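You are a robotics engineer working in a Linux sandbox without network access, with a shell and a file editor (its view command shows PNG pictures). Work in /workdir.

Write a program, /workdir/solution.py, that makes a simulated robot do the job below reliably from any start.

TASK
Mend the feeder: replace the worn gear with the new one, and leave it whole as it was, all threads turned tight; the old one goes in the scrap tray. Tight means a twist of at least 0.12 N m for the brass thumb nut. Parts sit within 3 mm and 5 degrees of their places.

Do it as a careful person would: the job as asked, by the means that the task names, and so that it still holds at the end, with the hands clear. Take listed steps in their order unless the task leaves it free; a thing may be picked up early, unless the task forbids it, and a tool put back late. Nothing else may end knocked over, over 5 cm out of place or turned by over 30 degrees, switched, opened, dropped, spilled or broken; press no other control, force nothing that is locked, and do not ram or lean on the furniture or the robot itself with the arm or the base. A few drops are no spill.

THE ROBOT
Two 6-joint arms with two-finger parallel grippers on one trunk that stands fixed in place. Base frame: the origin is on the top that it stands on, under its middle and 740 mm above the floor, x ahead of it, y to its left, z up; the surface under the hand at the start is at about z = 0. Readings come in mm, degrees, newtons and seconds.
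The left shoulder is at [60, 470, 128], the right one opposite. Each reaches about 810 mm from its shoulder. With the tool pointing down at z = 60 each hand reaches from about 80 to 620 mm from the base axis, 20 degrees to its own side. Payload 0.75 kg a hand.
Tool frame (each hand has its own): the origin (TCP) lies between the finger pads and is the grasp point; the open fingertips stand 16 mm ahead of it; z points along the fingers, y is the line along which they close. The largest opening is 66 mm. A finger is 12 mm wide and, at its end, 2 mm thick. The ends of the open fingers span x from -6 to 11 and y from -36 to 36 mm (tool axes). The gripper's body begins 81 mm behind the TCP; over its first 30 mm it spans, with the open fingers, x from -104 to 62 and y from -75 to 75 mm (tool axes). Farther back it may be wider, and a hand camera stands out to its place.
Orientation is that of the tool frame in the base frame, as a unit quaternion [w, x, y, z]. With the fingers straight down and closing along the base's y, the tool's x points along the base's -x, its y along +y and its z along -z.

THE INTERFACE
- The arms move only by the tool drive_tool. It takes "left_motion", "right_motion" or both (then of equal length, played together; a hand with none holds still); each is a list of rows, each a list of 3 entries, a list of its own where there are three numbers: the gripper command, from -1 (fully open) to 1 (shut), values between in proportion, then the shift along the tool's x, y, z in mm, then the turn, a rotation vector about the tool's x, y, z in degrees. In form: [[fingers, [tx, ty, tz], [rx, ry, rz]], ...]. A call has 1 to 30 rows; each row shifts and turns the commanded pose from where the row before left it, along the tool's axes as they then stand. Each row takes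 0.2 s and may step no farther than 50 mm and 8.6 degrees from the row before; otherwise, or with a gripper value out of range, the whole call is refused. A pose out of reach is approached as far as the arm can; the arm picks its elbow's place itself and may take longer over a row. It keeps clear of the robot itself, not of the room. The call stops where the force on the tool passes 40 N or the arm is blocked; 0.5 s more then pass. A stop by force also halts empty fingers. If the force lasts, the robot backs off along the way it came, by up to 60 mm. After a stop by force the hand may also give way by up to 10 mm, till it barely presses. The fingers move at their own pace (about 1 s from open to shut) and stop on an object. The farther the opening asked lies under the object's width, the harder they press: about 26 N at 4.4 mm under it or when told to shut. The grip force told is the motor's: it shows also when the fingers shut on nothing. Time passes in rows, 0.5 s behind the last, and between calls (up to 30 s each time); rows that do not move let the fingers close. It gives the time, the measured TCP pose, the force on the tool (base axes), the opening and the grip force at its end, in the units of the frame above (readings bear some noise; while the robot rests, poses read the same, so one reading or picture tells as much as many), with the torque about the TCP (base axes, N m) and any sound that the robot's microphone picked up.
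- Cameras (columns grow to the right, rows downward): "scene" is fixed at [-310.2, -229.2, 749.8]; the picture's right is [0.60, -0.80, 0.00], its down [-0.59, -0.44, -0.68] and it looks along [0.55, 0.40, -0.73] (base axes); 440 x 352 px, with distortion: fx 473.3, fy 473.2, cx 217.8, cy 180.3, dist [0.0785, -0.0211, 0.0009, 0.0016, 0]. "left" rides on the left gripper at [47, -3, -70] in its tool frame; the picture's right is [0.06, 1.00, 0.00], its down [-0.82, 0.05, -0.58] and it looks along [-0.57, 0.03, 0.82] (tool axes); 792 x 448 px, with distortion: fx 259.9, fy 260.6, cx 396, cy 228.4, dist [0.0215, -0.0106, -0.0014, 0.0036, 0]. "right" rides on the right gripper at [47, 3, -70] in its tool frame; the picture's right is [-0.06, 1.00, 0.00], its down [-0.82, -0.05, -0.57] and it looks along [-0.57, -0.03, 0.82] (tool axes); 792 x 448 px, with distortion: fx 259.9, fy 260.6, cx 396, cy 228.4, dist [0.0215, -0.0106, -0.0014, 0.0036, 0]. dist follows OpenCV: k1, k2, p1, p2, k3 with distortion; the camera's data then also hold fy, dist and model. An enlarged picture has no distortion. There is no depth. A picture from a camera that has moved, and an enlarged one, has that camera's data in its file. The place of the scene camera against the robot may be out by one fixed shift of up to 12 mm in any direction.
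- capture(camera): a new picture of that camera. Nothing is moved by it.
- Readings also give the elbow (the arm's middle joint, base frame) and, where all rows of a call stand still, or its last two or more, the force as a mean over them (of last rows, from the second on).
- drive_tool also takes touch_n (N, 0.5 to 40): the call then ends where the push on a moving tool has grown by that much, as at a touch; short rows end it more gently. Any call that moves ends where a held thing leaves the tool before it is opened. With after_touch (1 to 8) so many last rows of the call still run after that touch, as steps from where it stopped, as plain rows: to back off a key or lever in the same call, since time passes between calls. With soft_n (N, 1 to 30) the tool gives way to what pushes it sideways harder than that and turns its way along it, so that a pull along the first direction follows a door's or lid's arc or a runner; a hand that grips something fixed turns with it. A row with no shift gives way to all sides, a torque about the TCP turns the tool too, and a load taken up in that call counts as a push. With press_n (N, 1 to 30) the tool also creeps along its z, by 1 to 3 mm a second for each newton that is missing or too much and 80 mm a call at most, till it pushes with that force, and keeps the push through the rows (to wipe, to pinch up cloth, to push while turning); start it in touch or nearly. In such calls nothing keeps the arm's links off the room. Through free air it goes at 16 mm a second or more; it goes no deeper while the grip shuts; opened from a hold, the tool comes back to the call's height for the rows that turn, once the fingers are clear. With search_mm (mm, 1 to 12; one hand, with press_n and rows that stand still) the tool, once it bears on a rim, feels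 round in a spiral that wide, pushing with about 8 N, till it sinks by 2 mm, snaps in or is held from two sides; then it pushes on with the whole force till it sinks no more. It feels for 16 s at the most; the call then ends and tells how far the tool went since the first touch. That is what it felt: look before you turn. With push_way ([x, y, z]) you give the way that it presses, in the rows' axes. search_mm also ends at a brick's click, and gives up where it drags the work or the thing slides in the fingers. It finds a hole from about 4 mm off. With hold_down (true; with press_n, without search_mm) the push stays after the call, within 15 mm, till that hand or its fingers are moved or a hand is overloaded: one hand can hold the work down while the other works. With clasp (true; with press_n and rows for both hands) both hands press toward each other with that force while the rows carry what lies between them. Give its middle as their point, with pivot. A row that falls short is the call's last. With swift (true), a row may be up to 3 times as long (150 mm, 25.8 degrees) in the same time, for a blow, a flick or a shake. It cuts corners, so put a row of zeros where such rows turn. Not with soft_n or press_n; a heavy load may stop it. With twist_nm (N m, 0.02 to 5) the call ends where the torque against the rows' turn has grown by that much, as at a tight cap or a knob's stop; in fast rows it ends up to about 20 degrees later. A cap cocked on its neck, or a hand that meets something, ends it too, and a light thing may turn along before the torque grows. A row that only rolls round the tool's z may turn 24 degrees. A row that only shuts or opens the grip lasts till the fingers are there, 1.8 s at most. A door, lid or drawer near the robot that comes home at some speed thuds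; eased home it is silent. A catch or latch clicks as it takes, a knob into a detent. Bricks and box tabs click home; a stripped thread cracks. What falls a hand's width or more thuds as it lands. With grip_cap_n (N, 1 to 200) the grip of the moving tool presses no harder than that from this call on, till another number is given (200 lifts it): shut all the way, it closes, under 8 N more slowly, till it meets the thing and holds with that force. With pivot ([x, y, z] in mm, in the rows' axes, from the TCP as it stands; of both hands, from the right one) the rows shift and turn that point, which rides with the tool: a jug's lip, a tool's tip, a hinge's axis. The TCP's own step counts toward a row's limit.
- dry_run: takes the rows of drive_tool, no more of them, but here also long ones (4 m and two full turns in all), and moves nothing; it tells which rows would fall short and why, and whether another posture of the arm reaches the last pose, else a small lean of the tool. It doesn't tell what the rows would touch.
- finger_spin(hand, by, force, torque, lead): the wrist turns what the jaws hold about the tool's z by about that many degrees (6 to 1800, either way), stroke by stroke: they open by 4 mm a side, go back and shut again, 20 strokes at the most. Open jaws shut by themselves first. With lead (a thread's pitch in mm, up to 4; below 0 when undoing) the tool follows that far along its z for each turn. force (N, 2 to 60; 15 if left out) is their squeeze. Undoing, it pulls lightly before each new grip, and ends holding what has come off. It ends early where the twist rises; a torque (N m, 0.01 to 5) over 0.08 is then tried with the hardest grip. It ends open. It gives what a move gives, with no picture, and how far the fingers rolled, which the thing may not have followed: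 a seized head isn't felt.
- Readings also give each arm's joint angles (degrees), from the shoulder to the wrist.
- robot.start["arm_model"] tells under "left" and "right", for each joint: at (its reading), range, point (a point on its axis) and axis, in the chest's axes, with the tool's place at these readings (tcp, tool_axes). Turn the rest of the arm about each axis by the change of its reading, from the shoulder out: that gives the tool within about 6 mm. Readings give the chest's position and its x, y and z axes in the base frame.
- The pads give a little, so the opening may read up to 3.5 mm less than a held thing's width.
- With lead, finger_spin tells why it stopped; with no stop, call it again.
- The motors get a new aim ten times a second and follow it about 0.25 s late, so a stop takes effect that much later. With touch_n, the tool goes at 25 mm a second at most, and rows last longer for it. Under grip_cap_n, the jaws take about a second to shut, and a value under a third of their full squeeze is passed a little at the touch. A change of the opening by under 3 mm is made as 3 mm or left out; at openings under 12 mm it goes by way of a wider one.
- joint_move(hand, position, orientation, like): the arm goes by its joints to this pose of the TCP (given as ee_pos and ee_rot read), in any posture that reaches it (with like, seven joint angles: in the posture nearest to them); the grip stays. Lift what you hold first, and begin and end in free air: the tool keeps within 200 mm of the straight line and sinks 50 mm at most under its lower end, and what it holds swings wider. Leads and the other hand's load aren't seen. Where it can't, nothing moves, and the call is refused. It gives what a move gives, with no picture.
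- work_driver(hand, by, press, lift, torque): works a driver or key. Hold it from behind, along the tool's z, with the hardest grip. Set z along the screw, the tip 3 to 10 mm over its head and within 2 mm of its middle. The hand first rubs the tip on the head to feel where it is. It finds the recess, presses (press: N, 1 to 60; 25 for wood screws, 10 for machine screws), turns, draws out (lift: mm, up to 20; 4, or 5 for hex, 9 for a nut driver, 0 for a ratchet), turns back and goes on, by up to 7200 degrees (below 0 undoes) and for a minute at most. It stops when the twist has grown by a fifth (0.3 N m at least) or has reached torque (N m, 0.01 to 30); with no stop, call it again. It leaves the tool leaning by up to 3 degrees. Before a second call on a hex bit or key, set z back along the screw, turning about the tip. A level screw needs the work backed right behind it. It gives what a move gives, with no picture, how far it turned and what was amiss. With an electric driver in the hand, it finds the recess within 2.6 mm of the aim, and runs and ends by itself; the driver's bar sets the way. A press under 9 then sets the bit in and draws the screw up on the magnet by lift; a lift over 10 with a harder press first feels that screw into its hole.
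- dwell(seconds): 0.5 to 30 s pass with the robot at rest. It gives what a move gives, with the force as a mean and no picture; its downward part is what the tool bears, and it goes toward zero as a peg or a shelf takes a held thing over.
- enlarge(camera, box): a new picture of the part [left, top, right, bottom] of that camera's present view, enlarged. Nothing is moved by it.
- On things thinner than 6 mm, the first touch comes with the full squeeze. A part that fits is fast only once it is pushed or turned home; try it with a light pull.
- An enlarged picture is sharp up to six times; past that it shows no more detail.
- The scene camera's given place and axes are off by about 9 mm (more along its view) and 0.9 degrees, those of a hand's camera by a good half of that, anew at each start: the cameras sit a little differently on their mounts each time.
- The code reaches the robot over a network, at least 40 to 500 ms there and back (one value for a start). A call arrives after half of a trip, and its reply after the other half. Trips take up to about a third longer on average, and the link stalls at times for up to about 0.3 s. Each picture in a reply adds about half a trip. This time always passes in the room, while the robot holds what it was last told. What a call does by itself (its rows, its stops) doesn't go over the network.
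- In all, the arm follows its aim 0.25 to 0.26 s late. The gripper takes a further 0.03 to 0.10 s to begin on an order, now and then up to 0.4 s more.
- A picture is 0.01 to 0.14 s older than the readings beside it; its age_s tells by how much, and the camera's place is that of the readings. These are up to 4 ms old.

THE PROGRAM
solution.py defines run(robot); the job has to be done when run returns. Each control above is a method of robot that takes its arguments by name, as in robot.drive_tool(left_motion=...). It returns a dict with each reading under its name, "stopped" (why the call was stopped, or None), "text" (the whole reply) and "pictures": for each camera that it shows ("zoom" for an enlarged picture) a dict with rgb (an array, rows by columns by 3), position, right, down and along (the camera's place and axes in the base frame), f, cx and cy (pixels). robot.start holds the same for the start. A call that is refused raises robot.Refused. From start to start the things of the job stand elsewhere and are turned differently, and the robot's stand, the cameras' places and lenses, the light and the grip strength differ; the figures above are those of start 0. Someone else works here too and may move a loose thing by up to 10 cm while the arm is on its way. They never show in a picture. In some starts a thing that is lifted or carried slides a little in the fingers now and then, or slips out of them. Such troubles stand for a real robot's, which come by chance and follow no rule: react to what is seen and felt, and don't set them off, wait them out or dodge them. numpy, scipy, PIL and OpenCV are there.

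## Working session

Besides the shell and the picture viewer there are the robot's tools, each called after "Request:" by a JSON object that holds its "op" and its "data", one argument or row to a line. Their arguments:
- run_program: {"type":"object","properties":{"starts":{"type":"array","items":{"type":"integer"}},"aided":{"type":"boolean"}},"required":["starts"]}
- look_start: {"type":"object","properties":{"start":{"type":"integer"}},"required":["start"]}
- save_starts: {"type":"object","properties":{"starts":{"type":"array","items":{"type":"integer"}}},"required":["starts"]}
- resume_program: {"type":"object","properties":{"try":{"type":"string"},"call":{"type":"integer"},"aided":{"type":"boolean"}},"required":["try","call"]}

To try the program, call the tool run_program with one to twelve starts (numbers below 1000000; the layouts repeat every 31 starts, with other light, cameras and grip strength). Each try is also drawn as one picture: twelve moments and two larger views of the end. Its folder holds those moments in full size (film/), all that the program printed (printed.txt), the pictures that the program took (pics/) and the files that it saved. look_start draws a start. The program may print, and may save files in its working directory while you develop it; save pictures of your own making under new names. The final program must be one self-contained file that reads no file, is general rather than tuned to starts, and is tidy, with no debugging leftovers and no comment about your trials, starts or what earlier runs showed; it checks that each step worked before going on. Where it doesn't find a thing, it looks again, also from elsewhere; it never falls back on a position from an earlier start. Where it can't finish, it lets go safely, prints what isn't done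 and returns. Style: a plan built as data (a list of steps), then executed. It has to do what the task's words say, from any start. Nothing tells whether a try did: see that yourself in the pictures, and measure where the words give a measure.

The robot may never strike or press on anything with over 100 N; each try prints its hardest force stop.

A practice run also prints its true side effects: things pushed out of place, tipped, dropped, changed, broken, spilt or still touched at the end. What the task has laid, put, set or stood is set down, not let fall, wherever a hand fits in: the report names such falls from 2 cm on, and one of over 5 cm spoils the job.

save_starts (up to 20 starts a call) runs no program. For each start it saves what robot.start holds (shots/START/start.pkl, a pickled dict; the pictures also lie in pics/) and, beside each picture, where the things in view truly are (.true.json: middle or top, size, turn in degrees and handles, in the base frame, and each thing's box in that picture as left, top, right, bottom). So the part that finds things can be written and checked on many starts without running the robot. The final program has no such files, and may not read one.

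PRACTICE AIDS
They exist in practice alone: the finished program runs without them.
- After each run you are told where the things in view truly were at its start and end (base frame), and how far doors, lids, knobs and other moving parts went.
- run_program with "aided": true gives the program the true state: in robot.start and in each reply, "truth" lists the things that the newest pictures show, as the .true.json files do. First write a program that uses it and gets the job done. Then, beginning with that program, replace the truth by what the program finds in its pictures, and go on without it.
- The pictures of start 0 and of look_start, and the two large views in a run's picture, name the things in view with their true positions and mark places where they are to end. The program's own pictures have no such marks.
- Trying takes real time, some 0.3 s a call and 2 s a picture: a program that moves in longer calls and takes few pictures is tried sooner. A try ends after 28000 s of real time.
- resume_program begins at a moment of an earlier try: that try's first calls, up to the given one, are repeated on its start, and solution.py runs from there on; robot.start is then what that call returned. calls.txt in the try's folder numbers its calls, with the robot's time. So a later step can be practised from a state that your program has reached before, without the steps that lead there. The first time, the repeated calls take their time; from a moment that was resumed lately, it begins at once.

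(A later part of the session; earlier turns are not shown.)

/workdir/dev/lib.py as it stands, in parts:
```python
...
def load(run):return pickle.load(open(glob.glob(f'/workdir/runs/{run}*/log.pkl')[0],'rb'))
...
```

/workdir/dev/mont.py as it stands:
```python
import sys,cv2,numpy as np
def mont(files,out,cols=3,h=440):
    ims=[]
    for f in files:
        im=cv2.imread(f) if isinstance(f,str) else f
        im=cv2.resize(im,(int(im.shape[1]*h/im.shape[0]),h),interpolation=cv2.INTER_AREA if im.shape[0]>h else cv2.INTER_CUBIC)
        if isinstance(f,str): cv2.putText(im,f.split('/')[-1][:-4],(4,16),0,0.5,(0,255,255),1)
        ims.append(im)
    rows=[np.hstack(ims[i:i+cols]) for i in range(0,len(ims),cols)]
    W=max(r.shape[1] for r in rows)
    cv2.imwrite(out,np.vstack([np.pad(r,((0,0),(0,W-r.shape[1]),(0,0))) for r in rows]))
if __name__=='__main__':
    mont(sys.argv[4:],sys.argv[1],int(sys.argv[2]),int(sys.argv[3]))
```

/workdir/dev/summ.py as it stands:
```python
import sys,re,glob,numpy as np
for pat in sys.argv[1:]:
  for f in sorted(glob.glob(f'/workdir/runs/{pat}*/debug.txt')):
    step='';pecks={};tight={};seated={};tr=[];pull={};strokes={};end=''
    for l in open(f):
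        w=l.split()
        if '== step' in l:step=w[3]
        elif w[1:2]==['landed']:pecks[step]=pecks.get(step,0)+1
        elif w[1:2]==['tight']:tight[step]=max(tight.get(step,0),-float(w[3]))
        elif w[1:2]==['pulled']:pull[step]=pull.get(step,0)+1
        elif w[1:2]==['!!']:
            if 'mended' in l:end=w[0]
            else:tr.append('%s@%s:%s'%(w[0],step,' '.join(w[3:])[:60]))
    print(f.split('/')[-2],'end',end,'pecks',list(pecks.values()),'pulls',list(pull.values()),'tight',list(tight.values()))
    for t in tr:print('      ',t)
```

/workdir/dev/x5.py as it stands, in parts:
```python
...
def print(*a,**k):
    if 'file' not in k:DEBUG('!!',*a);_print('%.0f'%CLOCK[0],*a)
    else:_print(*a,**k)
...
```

Request:
{"op": "run_program", "data": {
  "starts": [0,1,2,3,4,5]
}}

```text
start 0: the program ran to its end; ended at 2166 s after 1050 calls; force stops 1, the hardest at 46 N; side effects: feeder nut1 on the floor; picture: runs/035_start0/film.png
truly, at the start (base frame, mm): filament feeder middle [137.0, 63.0, 46.0], turned -133.0 degrees; new gear middle [195.0, 219.0, 7.0], turned -144.0 degrees; idler lever middle [120.0, 58.0, 68.0], turned -133.0 degrees; feeder cover middle [137.0, 63.0, 89.0], turned -133.0 degrees; brass thumb nut middle [161.0, 88.0, 93.0], turned -133.0 degrees; brass thumb nut middle [113.0, 37.0, 93.0], turned -133.0 degrees; scrap tray top [149.0, -116.0, 4.0], turned -88.0 degrees; feeder leaflet middle [392.0, 122.0, 133.0], turned -108.0 degrees; scrap tray middle [149.0, -116.0, 11.0], turned -88.0 degrees; spares board middle [77.0, 272.0, 8.0], turned -100.0 degrees
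truly, at the end (base frame, mm): filament feeder middle [135.0, 63.0, 46.0], turned -136.0 degrees; idler lever middle [118.0, 59.0, 68.0], turned -135.0 degrees; feeder cover middle [135.0, 62.0, 89.0], turned -136.0 degrees; brass thumb nut middle [195.0, 286.0, 7.0], turned 23.0 degrees; worn gear middle [148.0, -115.0, 11.0], turned -31.0 degrees; scrap tray top [150.0, -115.0, 4.0], turned -88.0 degrees; spares board middle [77.0, 272.0, 8.0], turned -100.0 degrees; feeder leaflet middle [392.0, 122.0, 133.0], turned -108.0 degrees; scrap tray middle [150.0, -115.0, 11.0], turned -88.0 degrees
547 Trouble: the lever slipped out of the fingers.
750 Trouble: the worn gear slipped out of the fingers.
909 Trouble: the lever slipped out of the fingers.
1062 Trouble: the first nut slipped out of the fingers.
1380 Trouble: the first nut cannot be found.
1704 Trouble: the first nut cannot be found.
1796 Trouble: the first nut is not to be seen.
2149 Trouble: the left arm met something on its way.
2156 Trouble: the first nut is not to be seen.
2166 Not done from 12 start_nut ('first nut',)

start 1: the program ran to its end; ended at 1441 s after 905 calls; force stops 0; side effects: none; picture: runs/035_start1/film.png
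truly, at the start (base frame, mm): filament feeder middle [132.0, -17.0, 46.0], turned -110.0 degrees; new gear middle [99.0, 177.0, 16.0], turned -93.0 degrees; idler lever middle [118.0, -28.0, 68.0], turned -110.0 degrees; feeder cover middle [132.0, -17.0, 89.0], turned -110.0 degrees; brass thumb nut middle [144.0, 16.0, 93.0], turned -110.0 degrees; brass thumb nut middle [119.0, -50.0, 93.0], turned -110.0 degrees; worn gear middle [132.0, -17.0, 65.0], turned -110.0 degrees; scrap tray top [40.0, -172.0, 4.0], turned -102.0 degrees; feeder leaflet middle [322.0, 67.0, 133.0], turned -89.0 degrees; scrap tray middle [40.0, -172.0, 11.0], turned -102.0 degrees; spares board middle [82.0, 224.0, 8.0], turned -64.0 degrees
truly, at the end (base frame, mm): filament feeder middle [133.0, -14.0, 46.0], turned -106.0 degrees; new gear middle [134.0, -14.0, 65.0], turned -15.0 degrees; idler lever middle [120.0, -26.0, 68.0], turned -106.0 degrees; feeder cover middle [133.0, -14.0, 89.0], turned -106.0 degrees; brass thumb nut middle [143.0, 20.0, 93.0], turned -4.0 degrees; brass thumb nut middle [124.0, -47.0, 93.0], turned -125.0 degrees; worn gear middle [40.0, -171.0, 11.0], turned -27.0 degrees; scrap tray top [40.0, -172.0, 4.0], turned -102.0 degrees; spares board middle [82.0, 224.0, 8.0], turned -64.0 degrees; feeder leaflet middle [282.0, -79.0, 133.0], turned -101.0 degrees; scrap tray middle [40.0, -172.0, 11.0], turned -102.0 degrees
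523 Trouble: the worn gear slipped out of the fingers.
728 Trouble: the worn gear is not to be seen.
908 Trouble: the cover slipped out of the fingers.
968 Trouble: the first nut slipped out of the fingers.
1441 mended

start 2: the program ran to its end; ended at 1590 s after 989 calls; force stops 0; side effects: none; picture: runs/035_start2/film.png
truly, at the start (base frame, mm): filament feeder middle [161.0, -2.0, 46.0], turned -58.0 degrees; new gear middle [136.0, 284.0, 16.0], turned 71.0 degrees; idler lever middle [162.0, -20.0, 68.0], turned -58.0 degrees; feeder cover middle [161.0, -2.0, 89.0], turned -58.0 degrees; brass thumb nut middle [143.0, 27.0, 93.0], turned -58.0 degrees; brass thumb nut middle [180.0, -32.0, 93.0], turned -58.0 degrees; worn gear middle [161.0, -2.0, 65.0], turned -58.0 degrees; scrap tray top [177.0, -254.0, 4.0], turned -76.0 degrees; feeder leaflet middle [396.0, -93.0, 133.0], turned -84.0 degrees; scrap tray middle [177.0, -254.0, 11.0], turned -76.0 degrees; spares board middle [94.0, 239.0, 8.0], turned -59.0 degrees
truly, at the end (base frame, mm): filament feeder middle [160.0, -2.0, 46.0], turned -60.0 degrees; new gear middle [160.0, -2.0, 65.0], turned -156.0 degrees; idler lever middle [160.0, -18.0, 68.0], turned -61.0 degrees; feeder cover middle [160.0, -2.0, 89.0], turned -60.0 degrees; brass thumb nut middle [72.0, 98.0, 7.0], turned 81.0 degrees; brass thumb nut middle [177.0, -32.0, 93.0], turned -156.0 degrees; worn gear middle [175.0, -257.0, 11.0], turned -16.0 degrees; scrap tray top [178.0, -254.0, 4.0], turned -76.0 degrees; scrap tray middle [178.0, -254.0, 11.0], turned -76.0 degrees; spares board middle [94.0, 239.0, 8.0], turned -59.0 degrees; feeder leaflet middle [396.0, -93.0, 133.0],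 turned -84.0 degrees
225 Trouble: the first nut slipped out of the fingers.
443 Trouble: the cover slipped out of the fingers.
522 Trouble: the lever slipped out of the fingers.
634 Trouble: the new gear slipped out of the fingers.
1064 Trouble: the first nut slipped out of the fingers.
1112 Trouble: the first nut is not to be seen.
1186 Trouble: the first nut slipped out of the fingers.
1465 Trouble: the fingers missed the first nut.
1484 Trouble: the fingers missed the first nut.
1519 Trouble: the fingers missed the first nut.
1539 Trouble: the fingers missed the first nut.
1554 Trouble: the fingers missed the first nut.
1576 Trouble: the fingers missed the first nut.
1590 Not done from 13 screw_down ('first nut',)

start 3: the program ran to its end; ended at 1044 s after 580 calls; force stops 0; side effects: feeder cover is still touched; picture: runs/035_start3/film.png
truly, at the start (base frame, mm): filament feeder middle [214.0, 43.0, 46.0], turned -59.0 degrees; new gear middle [121.0, 252.0, 16.0], turned -144.0 degrees; idler lever middle [214.0, 26.0, 68.0], turned -59.0 degrees; feeder cover middle [214.0, 43.0, 89.0], turned -59.0 degrees; brass thumb nut middle [196.0, 73.0, 93.0], turned -59.0 degrees; brass thumb nut middle [232.0, 13.0, 93.0], turned -59.0 degrees; worn gear middle [214.0, 43.0, 65.0], turned -59.0 degrees; scrap tray top [132.0, -117.0, 4.0], turned -70.0 degrees; feeder leaflet middle [415.0, 98.0, 133.0], turned -94.0 degrees; scrap tray middle [132.0, -117.0, 11.0], turned -70.0 degrees; spares board middle [157.0, 272.0, 8.0], turned -118.0 degrees
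truly, at the end (base frame, mm): filament feeder middle [214.0, 43.0, 46.0], turned -62.0 degrees; new gear middle [214.0, 43.0, 65.0], turned 155.0 degrees; idler lever middle [213.0, 26.0, 68.0], turned -62.0 degrees; feeder cover middle [154.0, 218.0, 157.0], turned -31.0 degrees; brass thumb nut middle [133.0, 149.0, 7.0], turned 69.0 degrees; brass thumb nut middle [85.0, 97.0, 7.0], turned 67.0 degrees; worn gear middle [132.0, -116.0, 11.0], turned -126.0 degrees; scrap tray top [132.0, -117.0, 4.0], turned -70.0 degrees; spares board middle [157.0, 272.0, 8.0], turned -118.0 degrees; feeder leaflet middle [441.0, 103.0, 133.0], turned -100.0 degrees; scrap tray middle [132.0, -117.0, 11.0], turned -70.0 degrees
422 Trouble: the cover slipped out of the fingers.
501 Trouble: the lever slipped out of the fingers.
583 Trouble: the worn gear slipped out of the fingers.
914 Trouble: row 1 steps farther than a row can; nothing moved.
938 Trouble: row 11 steps farther than a row can; nothing moved.
955 Trouble: row 7 steps farther than a row can; nothing moved.
977 Trouble: row 1 steps farther than a row can; nothing moved.
1000 Trouble: row 5 steps farther than a row can; nothing moved.
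1020 Trouble: row 1 steps farther than a row can; nothing moved.
1033 Trouble: row 8 steps farther than a row can; nothing moved.
1043 Not done from 11 fit ('cover',)

start 4: the program ran to its end; ended at 1548 s after 923 calls; force stops 0; side effects: none; picture: runs/035_start4/film.png
truly, at the start (base frame, mm): filament feeder middle [181.0, 58.0, 46.0], turned -91.0 degrees; new gear middle [153.0, 305.0, 7.0], turned 96.0 degrees; idler lever middle [171.0, 43.0, 68.0], turned -91.0 degrees; feeder cover middle [181.0, 58.0, 89.0], turned -91.0 degrees; brass thumb nut middle [181.0, 93.0, 93.0], turned -91.0 degrees; brass thumb nut middle [180.0, 23.0, 93.0], turned -91.0 degrees; worn gear middle [181.0, 58.0, 65.0], turned -91.0 degrees; scrap tray top [120.0, -111.0, 4.0], turned -72.0 degrees; feeder leaflet middle [370.0, 30.0, 133.0], turned -88.0 degrees; scrap tray middle [120.0, -111.0, 11.0], turned -72.0 degrees; spares board middle [53.0, 221.0, 8.0], turned -98.0 degrees
truly, at the end (base frame, mm): filament feeder middle [176.0, 69.0, 46.0], turned -91.0 degrees; new gear middle [176.0, 69.0, 65.0], turned 155.0 degrees; idler lever middle [167.0, 55.0, 68.0], turned -91.0 degrees; feeder cover middle [176.0, 70.0, 89.0], turned -91.0 degrees; brass thumb nut middle [177.0, 104.0, 93.0], turned 156.0 degrees; brass thumb nut middle [176.0, 34.0, 93.0], turned 25.0 degrees; worn gear middle [117.0, -112.0, 11.0], turned -12.0 degrees; scrap tray top [120.0, -110.0, 4.0], turned -72.0 degrees; spares board middle [55.0, 225.0, 8.0], turned -97.0 degrees; scrap tray middle [120.0, -110.0, 11.0], turned -72.0 degrees
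464 Trouble: the lever slipped out of the fingers.
614 Trouble: the lever is not to be seen.
741 Trouble: the lever slipped out of the fingers.
927 Trouble: the first nut slipped out of the fingers.
1165 Trouble: the second nut slipped out of the fingers.
1255 Trouble: there is no free place for the second nut.
1426 Trouble: the second nut is not on its stud.
1548 mended

start 5: the program ran to its end; ended at 1535 s after 847 calls; force stops 1, the hardest at 41 N; side effects: none; picture: runs/035_start5/film.png
truly, at the start (base frame, mm): filament feeder middle [158.0, 22.0, 46.0], turned -63.0 degrees; new gear middle [71.0, 311.0, 16.0], turned 65.0 degrees; idler lever middle [157.0, 4.0, 68.0], turned -63.0 degrees; feeder cover middle [158.0, 22.0, 89.0], turned -63.0 degrees; brass thumb nut middle [142.0, 53.0, 93.0], turned -63.0 degrees; brass thumb nut middle [174.0, -9.0, 93.0], turned -63.0 degrees; worn gear middle [158.0, 22.0, 65.0], turned -63.0 degrees; scrap tray top [129.0, -185.0, 4.0], turned -77.0 degrees; feeder leaflet middle [375.0, 157.0, 133.0], turned -99.0 degrees; scrap tray middle [129.0, -185.0, 11.0], turned -77.0 degrees; spares board middle [119.0, 231.0, 8.0], turned -103.0 degrees
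truly, at the end (base frame, mm): filament feeder middle [156.0, 22.0, 46.0], turned -74.0 degrees; new gear middle [156.0, 23.0, 65.0], turned -8.0 degrees; idler lever middle [152.0, 6.0, 68.0], turned -74.0 degrees; feeder cover middle [156.0, 22.0, 89.0], turned 106.0 degrees; brass thumb nut middle [147.0, 56.0, 93.0], turned 9.0 degrees; brass thumb nut middle [166.0, -11.0, 93.0], turned -5.0 degrees; worn gear middle [124.0, -172.0, 11.0], turned -24.0 degrees; scrap tray top [131.0, -215.0, 4.0], turned -81.0 degrees; spares board middle [119.0, 231.0, 8.0], turned -103.0 degrees; scrap tray middle [131.0, -215.0, 11.0], turned -81.0 degrees; feeder leaflet middle [375.0, 157.0, 133.0], turned -99.0 degrees
493 Trouble: the cover slipped out of the fingers.
748 Trouble: the lever slipped out of the fingers.
968 Trouble: the first nut slipped out of the fingers.
1038 Trouble: the fingers do not get round the first nut.
1054 Trouble: the first nut is not to be seen.
1535 mended
```

```bash
cd /workdir; python3 dev/summ.py 035 | cut -c1-170; awk '/== step 11/,0' runs/035_start3/debug.txt | cut -c1-200 | head -60; tail -30 runs/035_start3/trace.txt | cut -c1-260
```

```text
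035_start0 end  pecks [1, 1, 1] pulls [1, 1] tight []
       545@7:lever at [121.49 28.56 137.09]
       547@7:the lever slipped out of the fingers.
       748@8:worn gear at [136.38 -37.5 153.95]
       750@8:the worn gear slipped out of the fingers.
       909@10:the lever slipped out of the fingers.
       1059@12:first nut at [ 36.32 154.42 115.24]
       1062@12:the first nut slipped out of the fingers.
       1380@12:the first nut cannot be found.
       1704@12:the first nut cannot be found.
       1796@12:the first nut is not to be seen.
       2149@12:the left arm met something on its way.
       2156@12:the first nut is not to be seen.
       2166@12:done from 12 start_nut ('first nut',)
035_start1 end 1441 pecks [1, 1, 1, 1, 1] pulls [1, 1, 1, 1] tight [0.31, 0.28]
       521@8:worn gear at [141.4 -24.19 123.97]
       523@8:the worn gear slipped out of the fingers.
       728@8:the worn gear is not to be seen.
       906@11:cover at [140.68 -19.28 146.05]
       908@11:the cover slipped out of the fingers.
       966@12:first nut at [ 166.27 -155.71 23.96]
       968@12:the first nut slipped out of the fingers.
035_start2 end  pecks [2, 1, 1, 1] pulls [1, 1, 1] tight []
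       223@3:first nut at [169.5 -57.98 146.68]
       225@3:the first nut slipped out of the fingers.
       440@6:cover at [160.09 -6.01 107.12]
       443@6:the cover slipped out of the fingers.
       520@7:lever at [177.08 -4.01 65.29]
       522@7:the lever slipped out of the fingers.
       631@9:new gear at [147.06 53.29 147.45]
       634@9:the new gear slipped out of the fingers.
       1064@12:the first nut slipped out of the fingers.
       1112@12:the first nut is not to be seen.
       1183@12:first nut at [ 210.53 -117.77 144.13]
       1186@12:the first nut slipped out of the fingers.
       1465@13:the fingers missed the first nut.
       1484@13:the fingers missed the first nut.
       1519@13:the fingers missed the first nut.
       1539@13:the fingers missed the first nut.
       1554@13:the fingers missed the first nut.
       1576@13:the fingers missed the first nut.
       1590@13:done from 13 screw_down ('first nut',)
035_start3 end  pecks [1, 2] pulls [1, 1] tight []
       420@6:cover at [210.25 72. 144.45]
       422@6:the cover slipped out of the fingers.
       499@7:lever at [225.65 35.49 90.93]
       501@7:the lever slipped out of the fingers.
       580@8:worn gear at [215.9 42.06 96.39]
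       583@8:the worn gear slipped out of the fingers.
       914@11:row 1 steps farther than a row can; nothing moved.
       938@11:row 11 steps farther than a row can; nothing moved.
       955@11:row 7 steps farther than a row can; nothing moved.
       977@11:row 1 steps farther than a row can; nothing moved.
       1000@11:row 5 steps farther than a row can; nothing moved.
       1020@11:row 1 steps farther than a row can; nothing moved.
       1033@11:row 8 steps farther than a row can; nothing moved.
       1043@11:done from 11 fit ('cover',)
035_start4 end 1548 pecks [1, 1, 1, 1, 1] pulls [1, 1, 1, 1] tight [0.28, 0.29]
       462@7:lever at [200.73 39.17 69.3 ]
       464@7:the lever slipped out of the fingers.
       614@10:the lever is not to be seen.
       737@10:lever at [166.82 282.38 138.56]
       741@10:the lever slipped out of the fingers.
       924@12:first nut at [187.67 167.89 145.69]
       927@12:the first nut slipped out of the fingers.
       1162@14:second nut at [ 22.67 108.29 113.15]
       1165@14:the second nut slipped out of the fingers.
       1255@14:there is no free place for the second nut.
       1426@15:the second nut is not on its stud.
035_start5 end 1535 pecks [1, 1, 1, 1, 1] pulls [1, 1, 1, 1] tight [0.26, 0.3]
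       490@6:cover at [ 60.46 157.42 142.69]
       493@6:the cover slipped out of the fingers.
       746@10:lever at [215.62 -67.02 137.43]
       748@10:the lever slipped out of the fingers.
       965@12:first nut at [ 95.02 -81.72 148.46]
       968@12:the first nut slipped out of the fingers.
       1038@12:the fingers do not get round the first nut.
       1054@12:the first nut is not to be seen.
869 == step 11 fit ('cover',) call 503
869   grip cost 255.77 slant 16.00 rest 180 to 132.00 room 8.68
875   cover 25 0.84 [ 1.15 -1.54 -1.51  0.21 -0.37  0.08] at [248.22 129.62  18.49] #133
879   cover 6 0.76 [-0.32  0.26  0.79  0.2  -0.17 -0.1 ] at [247.85 129.79  17.71] #134
889   take cover [ 0.13 -0.    0.13 -0.26  0.04 -0.01] -4.10
891   opening 28.80
894   place cover 36.11 [336. 372.] 60.00
900   room 12.00 #135
904     TEXT left hand out of reach, approached as far as the arm can: row 12 (row 12: joint 6 at its end (1 is at the shoulder); short by 2.0 mm and 6.0 degrees)
905     TEXT left hand out of reach, approached as far as the arm can: row 1 (row 1: joint 6 at its end (1 is at the shoulder); short by 1.0 mm and 6.0 degrees)
909     settle 1 blocked [  46.5   196.7  -147.41   23.95  -29.61   32.09]
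910     lower [281.14 185.69 180.64] -2.50
911     lower [277.32 183.88 181.76] -3.50
912     lower [273.84 181.68 182.29] -3.70
912     lower [269.9  180.01 184.4 ] -3.00
914     lower [268.   178.78 184.98] -3.10
914   down cover [266.57 163.19 141.94] 122.82
914 !! Trouble: row 1 steps farther than a row can; nothing moved.
915   place cover 36.11 [336. 372.] 60.00
919   room 0.00 #136
919   place cover 37.15 [-24. 120.] -60.00
927   room 8.00 #137
938 !! Trouble: row 11 steps farther than a row can; nothing moved.
942   place cover 37.15 [-24. 120.] -60.00
946   room 8.00 #138
955 !! Trouble: row 7 steps farther than a row can; nothing moved.
956   place cover 37.15 [-24. 120.] -60.00
962   room 8.00 #139
976     TEXT left hand out of reach, approached as far as the arm can: row 26 (row 26: joint 6 at its end (1 is at the shoulder); short by 4.0 mm and 3.0 degrees)
977     TEXT left hand out of reach, approached as far as the arm can: row 1 (row 1: joint 6 at its end (1 is at the shoulder); short by 7.0 mm and 5.0 degrees)
977 !! Trouble: row 1 steps farther than a row can; nothing moved.
978   place cover 37.15 [-24. 120.] -60.00
991   room 8.00 #140
1000 !! Trouble: row 5 steps farther than a row can; nothing moved.
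1001   place cover 22.44 [ 36. 144.] 0.00
1016   room 16.00 #141
1018     TEXT left hand out of reach, approached as far as the arm can: row 3 (row 3: joint 6 at its end (1 is at the shoulder); short by 6.0 mm and 5.0 degrees)
1019     TEXT left hand out of reach, approached as far as the arm can: row 1 (row 1: joint 6 at its end (1 is at the shoulder); short by 4.0 mm and 6.0 degrees)
1020     TEXT left hand out of reach, approached as far as the arm can: row 1 (row 1: joint 6 at its end (1 is at the shoulder); short by 7.0 mm and 8.0 degrees)
1020 !! Trouble: row 1 steps farther than a row can; nothing moved.
1020   place cover 22.44 [ 36. 144.] 0.00
1026   room 16.00 #142
1030     TEXT left hand out of reach, approached as far as the arm can: row 12 (row 12: joint 6 at its end (1 is at the shoulder); short by 1.0 mm and 4.0 degrees)
1031     TEXT left hand out of reach, approached as far as the arm can: row 1 (row 1: joint 6 at its end (1 is at the shoulder); short by 2.0 mm and 5.0 degrees)
1032     TEXT left hand out of reach, approached as far as the arm can: row 1 (row 1: joint 6 at its end (1 is at the shoulder); short by 8.0 mm and 5.0 degrees)
1033     TEXT left hand out of reach, approached as far as the arm can: row 1 (row 1: joint 6 at its end (1 is at the shoulder); short by 7.0 mm and 6.0 degrees)
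1033 !! Trouble: row 8 steps farther than a row can; nothing moved.
1043 !! Not done from 11 fit ('cover',)
539 t942.0 r n1 g0.07 [0.0, 0.0, 0.0, 0.0, 0.0, 0.0] p[194.4, -403.5, 304.1] q[24.9, -37.1, 107.5, 1.1, 109.3, 25.6] F[0.8, -0.8, 0.5] T[0.02, 0.03, -0.03] w30.8/0 
540 t946.4 l n15 g1.00 [-166.9, 136.0, 24.9, -49.2, -12.8, -40.0] p[274.9, 152.9, 159.5] q[66.8, -9.5, 121.2, -31.3, 44.6, 34.3] F[3.1, -8.7, 1.7] T[0.16, 0.14, 0.14] w28.8/28 
542 t953.6 l n30 g1.00 [17.7, 375.1, -11.2, -70.9, -2.2, -6.5] p[338.4, 467.6, 305.7] q[44.2, -29.5, 130.9, -74.9, 86.1, 56.6] F[2.2, -1.0, -1.6] T[-0.03, -0.09, -0.23] w28.8/28 
543 t954.8 l n2 g1.00 [6.9, 4.0, -1.6, -0.1, 2.1, -1.0] p[331.8, 473.0, 303.1] q[44.1, -29.9, 130.9, -73.3, 87.8, 56.6] F[2.9, -0.9, -3.3] T[0.01, -0.04, -0.26] w28.8/28 
544 t956.0 r n1 g0.07 [0.0, 0.0, 0.0, 0.0, 0.0, 0.0] p[194.4, -403.5, 304.1] q[24.9, -37.1, 107.5, 1.1, 109.3, 25.6] F[0.0, 0.3, -0.4] T[0.03, -0.04, -0.03] w30.8/0 
545 t962.4 l n25 g1.00 [-73.7, -115.8, 1.2, 9.5, -37.2, -81.6] p[376.0, 350.7, 242.7] q[54.9, -11.8, 127.4, -75.2, 79.2, 158.4] F[3.8, -6.4, -0.4] T[-0.07, -0.03, -0.22] w28.8/28 
547 t969.7 l n30 g1.00 [176.3, -128.2, -38.9, 44.7, 55.5, 53.6] p[310.6, 172.5, 199.8] q[52.9, -20.1, 130.8, -18.4, 18.8, 48.4] F[3.6, -7.2, 0.5] T[0.24, 0.09, 0.04] w28.8/29 
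548 t975.7 l n30 g1.00 [-182.3, -149.3, -62.5, 38.5, -53.0, 147.3] p[87.5, 162.8, 357.6] q[47.4, -33.2, 136.3, 98.8, 71.8, -174.9] F[1.8, -5.6, -0.2] T[0.17, -0.14, 0.2] w28.8/28 
549 t976.6 l n6 g1.00 [-45.3, 46.3, -1.7, -15.3, -11.1, 36.2] p[86.8, 163.9, 358.6] q[47.3, -33.4, 136.3, 98.8, 72.1, -175.3] F[0.8, -4.7, -2.3] T[0.06, -0.06, 0.19] w28.8/28 
550 t977.9 r n1 g0.07 [0.0, 0.0, 0.0, 0.0, 0.0, 0.0] p[194.4, -403.5, 304.1] q[24.9, -37.1, 107.5, 1.1, 109.3, 25.5] F[-0.8, 0.1, 0.0] T[-0.01, 0.0, 0.0] w30.8/0 
551 t985.8 l n30 g1.00 [144.5, -42.3, 40.9, 15.6, 34.0, -163.1] p[87.4, 250.6, 99.5] q[52.5, -18.2, 142.2, 37.1, 68.0, -15.8] F[0.3, 1.1, 2.9] T[0.06, 0.22, -0.06] w28.8/28 
552 t990.6 l n20 g1.00 [-105.5, -84.6, 12.0, 10.9, -22.6, -73.7] p[178.9, 142.6, 95.0] q[58.7, -9.6, 134.8, 38.7, 33.1, 59.8] F[3.9, -6.1, -3.4] T[-0.15, -0.12, 0.18] w28.8/28 
554 t997.8 l n30 g1.00 [101.5, -175.1, -57.4, 50.9, 21.6, 150.5] p[14.6, 212.1, 264.5] q[51.9, -22.5, 139.1, 78.0, 94.7, -111.9] F[3.4, -5.7, -0.6] T[0.1, -0.23, 0.2] w28.8/28 
555 t999.5 l n5 g1.00 [-28.9, -33.7, -2.1, 8.7, -8.3, 26.7] p[-0.9, 244.6, 291.6] q[51.5, -23.1, 139.2, 80.0, 107.2, -137.8] F[2.6, -6.1, -1.7] T[0.12, -0.19, 0.18] w28.8/28 
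556 t1000.7 r n1 g0.07 [0.0, 0.0, 0.0, 0.0, 0.0, 0.0] p[194.4, -403.5, 304.1] q[24.9, -37.1, 107.5, 1.1, 109.3, 25.5] F[-0.2, 0.4, 0.9] T[0.0, -0.02, -0.01] w30.8/0 
557 t1008.3 l n30 g1.00 [66.1, 92.1, 63.6, -22.1, 27.0, -129.6] p[-9.7, 194.5, 169.5] q[72.3, -14.9, 131.0, 51.0, 75.4, -0.4] F[-0.5, 3.6, -0.5] T[0.05, 0.16, -0.09] w28.8/28 
558 t1015.2 l n30 g1.00 [12.5, 0.0, -12.7, -0.6, -9.9, -143.2] p[-11.6, 181.4, 184.3] q[85.0, -22.4, 127.1, 32.9, 62.8, 165.0] F[0.0, -6.8, -0.2] T[-0.2, -0.19, 0.14] w28.8/28 
559 t1016.4 l n2 g1.00 [-22.7, -14.2, -19.5, -2.8, -2.7, -1.6] p[8.2, 207.7, 189.2] q[76.8, -25.0, 128.8, 35.6, 71.4, 159.4] F[-0.2, -7.4, 1.4] T[-0.16, -0.17, 0.08] w28.8/28 
561 t1018.3 l n30 g1.00 [22.0, -154.3, 6.8, 30.5, 0.2, -164.5] p[20.7, 229.1, 175.2] q[74.3, -25.6, 130.7, 32.3, 74.9, 175.2] F[1.3, -6.2, 0.4] T[-0.24, -0.01, 0.14] w28.8/28 
562 t1019.2 l n30 g1.00 [142.3, 47.6, 1.2, -12.7, 43.6, -195.5] p[22.4, 229.8, 174.7] q[73.8, -25.7, 130.9, 32.3, 75.0, 175.3] F[0.9, -5.4, 0.6] T[-0.2, -0.21, 0.08] w28.8/28 
563 t1020.2 l n20 g1.00 [-13.5, 66.2, -0.5, -19.7, -6.3, -135.0] p[22.4, 229.9, 174.6] q[73.8, -25.7, 130.9, 32.3, 75.0, 175.3] F[0.3, -5.2, 1.1] T[-0.21, -0.17, 0.08] w28.8/28 
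564 t1026.0 l n21 g1.00 [-65.6, -124.5, -2.7, 16.4, -16.6, 46.6] p[149.9, 279.1, 103.3] q[59.6, -22.1, 136.9, 6.0, 66.5, 123.2] F[1.5, -0.6, -5.6] T[-0.23, -0.06, 0.05] w28.8/28 
566 t1029.8 l n30 g1.00 [34.3, -55.9, -39.1, 24.1, 11.4, -136.3] p[170.5, 278.7, 117.3] q[64.0, -23.8, 135.4, -4.8, 66.2, 175.4] F[-0.5, -1.1, -4.2] T[0.23, 0.13, -0.01] w28.8/28 
567 t1030.7 l n30 g1.00 [154.2, -6.8, -26.3, -5.0, 43.3, -189.9] p[171.8, 278.3, 118.0] q[63.7, -23.9, 135.3, -4.7, 66.1, 175.4] F[-0.8, 0.5, -4.3] T[0.12, -0.03, 0.01] w28.8/28 
568 t1031.7 l n30 g1.00 [18.1, 225.6, -5.2, -61.2, -1.9, -180.9] p[172.4, 277.4, 118.9] q[63.1, -23.9, 135.1, -4.2, 65.9, 175.4] F[-0.1, -0.4, -1.8] T[0.26, 0.01, -0.01] w28.8/28 
569 t1032.6 l n1 g1.00 [-5.6, 5.9, -0.4, -1.3, -1.7, -5.8] p[172.9, 277.9, 118.8] q[62.4, -24.0, 135.1, -3.5, 65.9, 175.2] F[-1.2, 0.2, -4.0] T[-0.12, -0.18, -0.07] w28.8/28 
570 t1039.9 l n30 g1.00 [50.5, -49.0, -62.8, -1.0, -10.8, 144.9] p[140.9, 202.6, 173.4] q[86.1, -11.3, 115.1, -18.4, 82.3, 57.7] F[0.1, 6.6, -3.6] T[-0.25, 0.09, -0.04] w28.8/28 
571 t1041.1 l n2 g1.00 [-0.9, -4.4, -2.0, -0.7, -0.1, 4.6] p[139.8, 197.7, 175.2] q[86.7, -10.1, 113.7, -18.9, 83.2, 53.8] F[-0.7, 6.9, -2.6] T[-0.27, 0.11, -0.06] w28.8/28 
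572 t1042.0 r n1 g0.07 [0.0, 0.0, 0.0, 0.0, 0.0, 0.0] p[194.4, -403.5, 304.1] q[24.9, -37.1, 107.5, 1.1, 109.3, 25.5] F[-0.5, -0.5, -0.1] T[-0.02, 0.02, 0.0] w30.8/0 
573 t1043.4 r n3 g0.07 [-4.0, 3.8, 8.1, 1.4, 0.9, -0.4] p[198.1, -399.6, 297.7] q[26.4, -36.1, 108.2, 0.4, 108.4, 26.2] F[1.4, -1.0, 4.6] T[-0.02, 0.32, 0.06] w30.8/0 
```

```bash
cd /workdir; awk '{s=substr($2,2)+0; if(s>886 && s<930) print}' runs/035_start3/trace.txt | sed 's/ F\[.*//' | cut -c1-220; python3 - <<'E'
import pickle
s=pickle.load(open('/workdir/shots/0/start.pkl','rb'))
print(s['arm_model']['left']['range'])
E
cat dev/lib.py | head -40
```

```text
515 t886.8 l n2 g-0.24 [0.3, 1.4, -0.0, -0.2, 0.1, -0.0] p[255.4, 119.1, 34.5] q[60.3, 8.9, 120.8, 2.4, 31.1, -5.7]
516 t888.1 l n2 g-0.24 [0.3, -1.8, 0.0, 0.0, 0.1, 0.2] p[255.6, 118.9, 35.6] q[60.3, 8.9, 120.8, 2.4, 31.2, -5.6]
517 t889.3 l n2 g-0.24 [4.9, -1.6, 3.0, -0.0, 0.0, 0.2] p[253.8, 118.8, 33.6] q[60.6, 8.9, 121.2, 1.9, 30.6, -5.1]
518 t890.6 l n1 g1.00 [0.0, 0.0, 0.0, 0.0, 0.0, 0.0] p[253.6, 118.8, 33.7] q[60.6, 8.8, 121.2, 2.0, 30.5, -5.1]
519 t891.8 l n2 g1.00 [-7.0, 0.3, -9.0, -0.1, -0.7, -0.1] p[253.3, 119.5, 39.2] q[60.6, 8.1, 120.9, 2.0, 31.7, -5.2]
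520 t894.0 l n7 g1.00 [-2.3, 0.8, -50.7, -0.0, 0.1, -0.0] p[245.7, 131.5, 87.9] q[60.6, 0.2, 120.1, 1.8, 40.3, -5.0]
521 t900.5 l n25 g1.00 [-100.4, 187.8, -28.8, -13.6, 2.9, -136.2] p[336.2, 372.9, 96.9] q[18.5, -8.9, 126.2, 1.5, 58.7, 90.1]
523 t904.1 l n30 g1.00 [-7.7, -5.1, 24.3, -2.3, 14.0, -221.0] p[335.7, 372.3, 84.0] q[19.9, -14.1, 135.6, -0.9, 43.4, 175.1]
524 t905.1 l n18 g1.00 [23.3, 1.1, 20.0, 2.1, -11.3, -132.3] p[336.3, 374.4, 83.7] q[18.9, -14.2, 135.8, 0.3, 43.1, 175.3]
525 t908.6 l n14 g1.00 [219.3, 102.4, -30.6, -14.4, 43.5, 96.8] p[296.4, 186.7, 184.4] q[36.3, -17.9, 129.3, 45.7, 38.2, 57.6]
526 t909.6 l n1 g1.00 [4.2, 1.5, 0.4, -0.3, 0.8, 0.2] p[293.4, 183.9, 186.4] q[36.8, -18.1, 129.3, 46.0, 38.3, 57.2]
527 t910.6 l n1 g1.00 [3.7, 1.4, 0.2, -0.3, 0.7, 0.1] p[289.6, 182.0, 187.4] q[37.1, -18.2, 129.2, 46.5, 39.0, 57.0]
528 t911.5 l n1 g1.00 [3.8, 1.3, 0.2, -0.2, 0.7, -0.0] p[286.1, 179.7, 187.9] q[37.6, -18.2, 129.2, 46.8, 39.2, 57.2]
529 t912.5 l n1 g1.00 [3.7, 1.3, 0.2, -0.2, 0.7, 0.1] p[282.2, 178.0, 189.8] q[37.6, -18.4, 129.2, 47.8, 40.1, 56.3]
530 t913.5 l n1 g1.00 [3.8, 1.2, 0.2, -0.2, 0.7, 0.2] p[280.3, 176.7, 190.4] q[38.0, -18.4, 129.2, 47.8, 40.2, 56.4]
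531 t914.7 r n1 g0.07 [0.0, 0.0, 0.0, 0.0, 0.0, 0.0] p[194.4, -403.5, 304.1] q[24.9, -37.1, 107.5, 1.1, 109.3, 25.6]
532 t919.4 l n16 g1.00 [-33.8, -9.3, -2.2, 8.5, -5.6, -9.6] p[317.4, 185.4, 180.3] q[36.2, -17.4, 133.2, 57.8, 27.4, 50.7]
534 t927.3 l n30 g1.00 [4.3, -225.0, 75.0, 59.3, 31.8, 105.2] p[283.5, 53.8, 360.2] q[37.3, 6.6, 93.7, 90.7, 78.1, -73.7]
[[-175.0, 175.0], [-104.0, 70.0], [0.0, 0.0], [2.0, 178.0], [-175.0, 175.0], [-105.0, 126.0], [-175.0, 175.0]]
import glob,pickle,sys,json,time
sys.path.insert(0,'/workdir/dev')
for f in sorted(glob.glob('/workdir/src/[a-z]_*.py')): exec(compile(open(f).read(),f,'exec'))
from mont import mont
np.set_printoptions(precision=2,suppress=True,linewidth=200)
def draw(v,things,scale=2,gamma=0.7,hide=(),crop=True):
    im=(255*(v.rgb/255.)**gamma).astype(np.uint8)[:,:,::-1]
    im=cv2.resize(im,None,fx=scale,fy=scale,interpolation=cv2.INTER_CUBIC);allp=[]
    for i,(s,T) in enumerate(things):
        p,n,st,w,k=v.outline(s,T,[t for j,t in enumerate(things) if j!=i]+list(hide))
        if len(p)==0:continue
        px=v.project(apply(T,p));o,c=v.find_edges(px,n,st,2.5);allp.append(px)
        for q,oo,cc in zip(px,o,c):
            col=(0,255,0) if cc>.3 and abs(oo)<1.5 else (255,0,255)
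            cv2.circle(im,tuple(np.round(((q+.5)*scale-.5)*4).astype(int)),4,col,-1,cv2.LINE_AA,2)
    if crop and allp:
        a=np.vstack(allp);lo=np.maximum(0,(a.min(0)-25)*scale).astype(int);hi=((a.max(0)+25)*scale).astype(int)
        im=im[lo[1]:hi[1],lo[0]:hi[0]]
    return im
def ortho(v,T,z,ext=(-60,60,-50,50),s=8):
    xs=np.arange(ext[0],ext[1],1/s);ys=np.arange(ext[3],ext[2],-1/s)
    X,Y=np.meshgrid(xs,ys);px=v.project(apply(T,np.stack([X,Y,X*0+z],-1))).astype(np.float32)
    im=cv2.remap(v.rgb,px[...,0],px[...,1],cv2.INTER_CUBIC)
    im=(255*(im/255.)**0.7).astype(np.uint8)[:,:,::-1].copy()
    for x in range(int(np.ceil(ext[0]/5))*5,ext[1],5):
        for y in range(int(np.ceil(ext[2]/5))*5,ext[3],5):
            cv2.circle(im,(int((x-ext[0])*s),int((ext[3]-y)*s)),1 if (x%10 or y%10) else 2,(255,0,255),-1)
        if x%10==0:cv2.putText(im,str(x),(int((x-ext[0])*s)-8,12),0,.4,(0,255,255),1)
    for y in range(int(np.ceil(ext[2]/10))*10,ext[3],10):cv2.putText(im,str(y),(0,int((ext[3]-y)*s)+4),0,.4,(0,255,255),1)
    return im
class V(View):
    def __init__(s,e):
        s.rgb=cv2.imdecode(e['rgb'],1);s.coarse={};s.f=e['f'];s.centre=e['c'];s.size=np.array(s.rgb.shape[1::-1]);s.smooth=cv2.GaussianBlur(s.rgb.astype(np.float32),(0,0),0.9)
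def load(run):return pickle.load(open(glob.glob(f'/workdir/runs/{run}*/log.pkl')[0],'rb'))
def sheet(ims,cols,h,out='/workdir/tmp/m.png'):
    fs=[]
    for i,im in enumerate(ims):cv2.imwrite(f'/workdir/tmp/d{i}.png',im);fs.append(f'/workdir/tmp/d{i}.png')
    mont(fs,out,cols,h)
```

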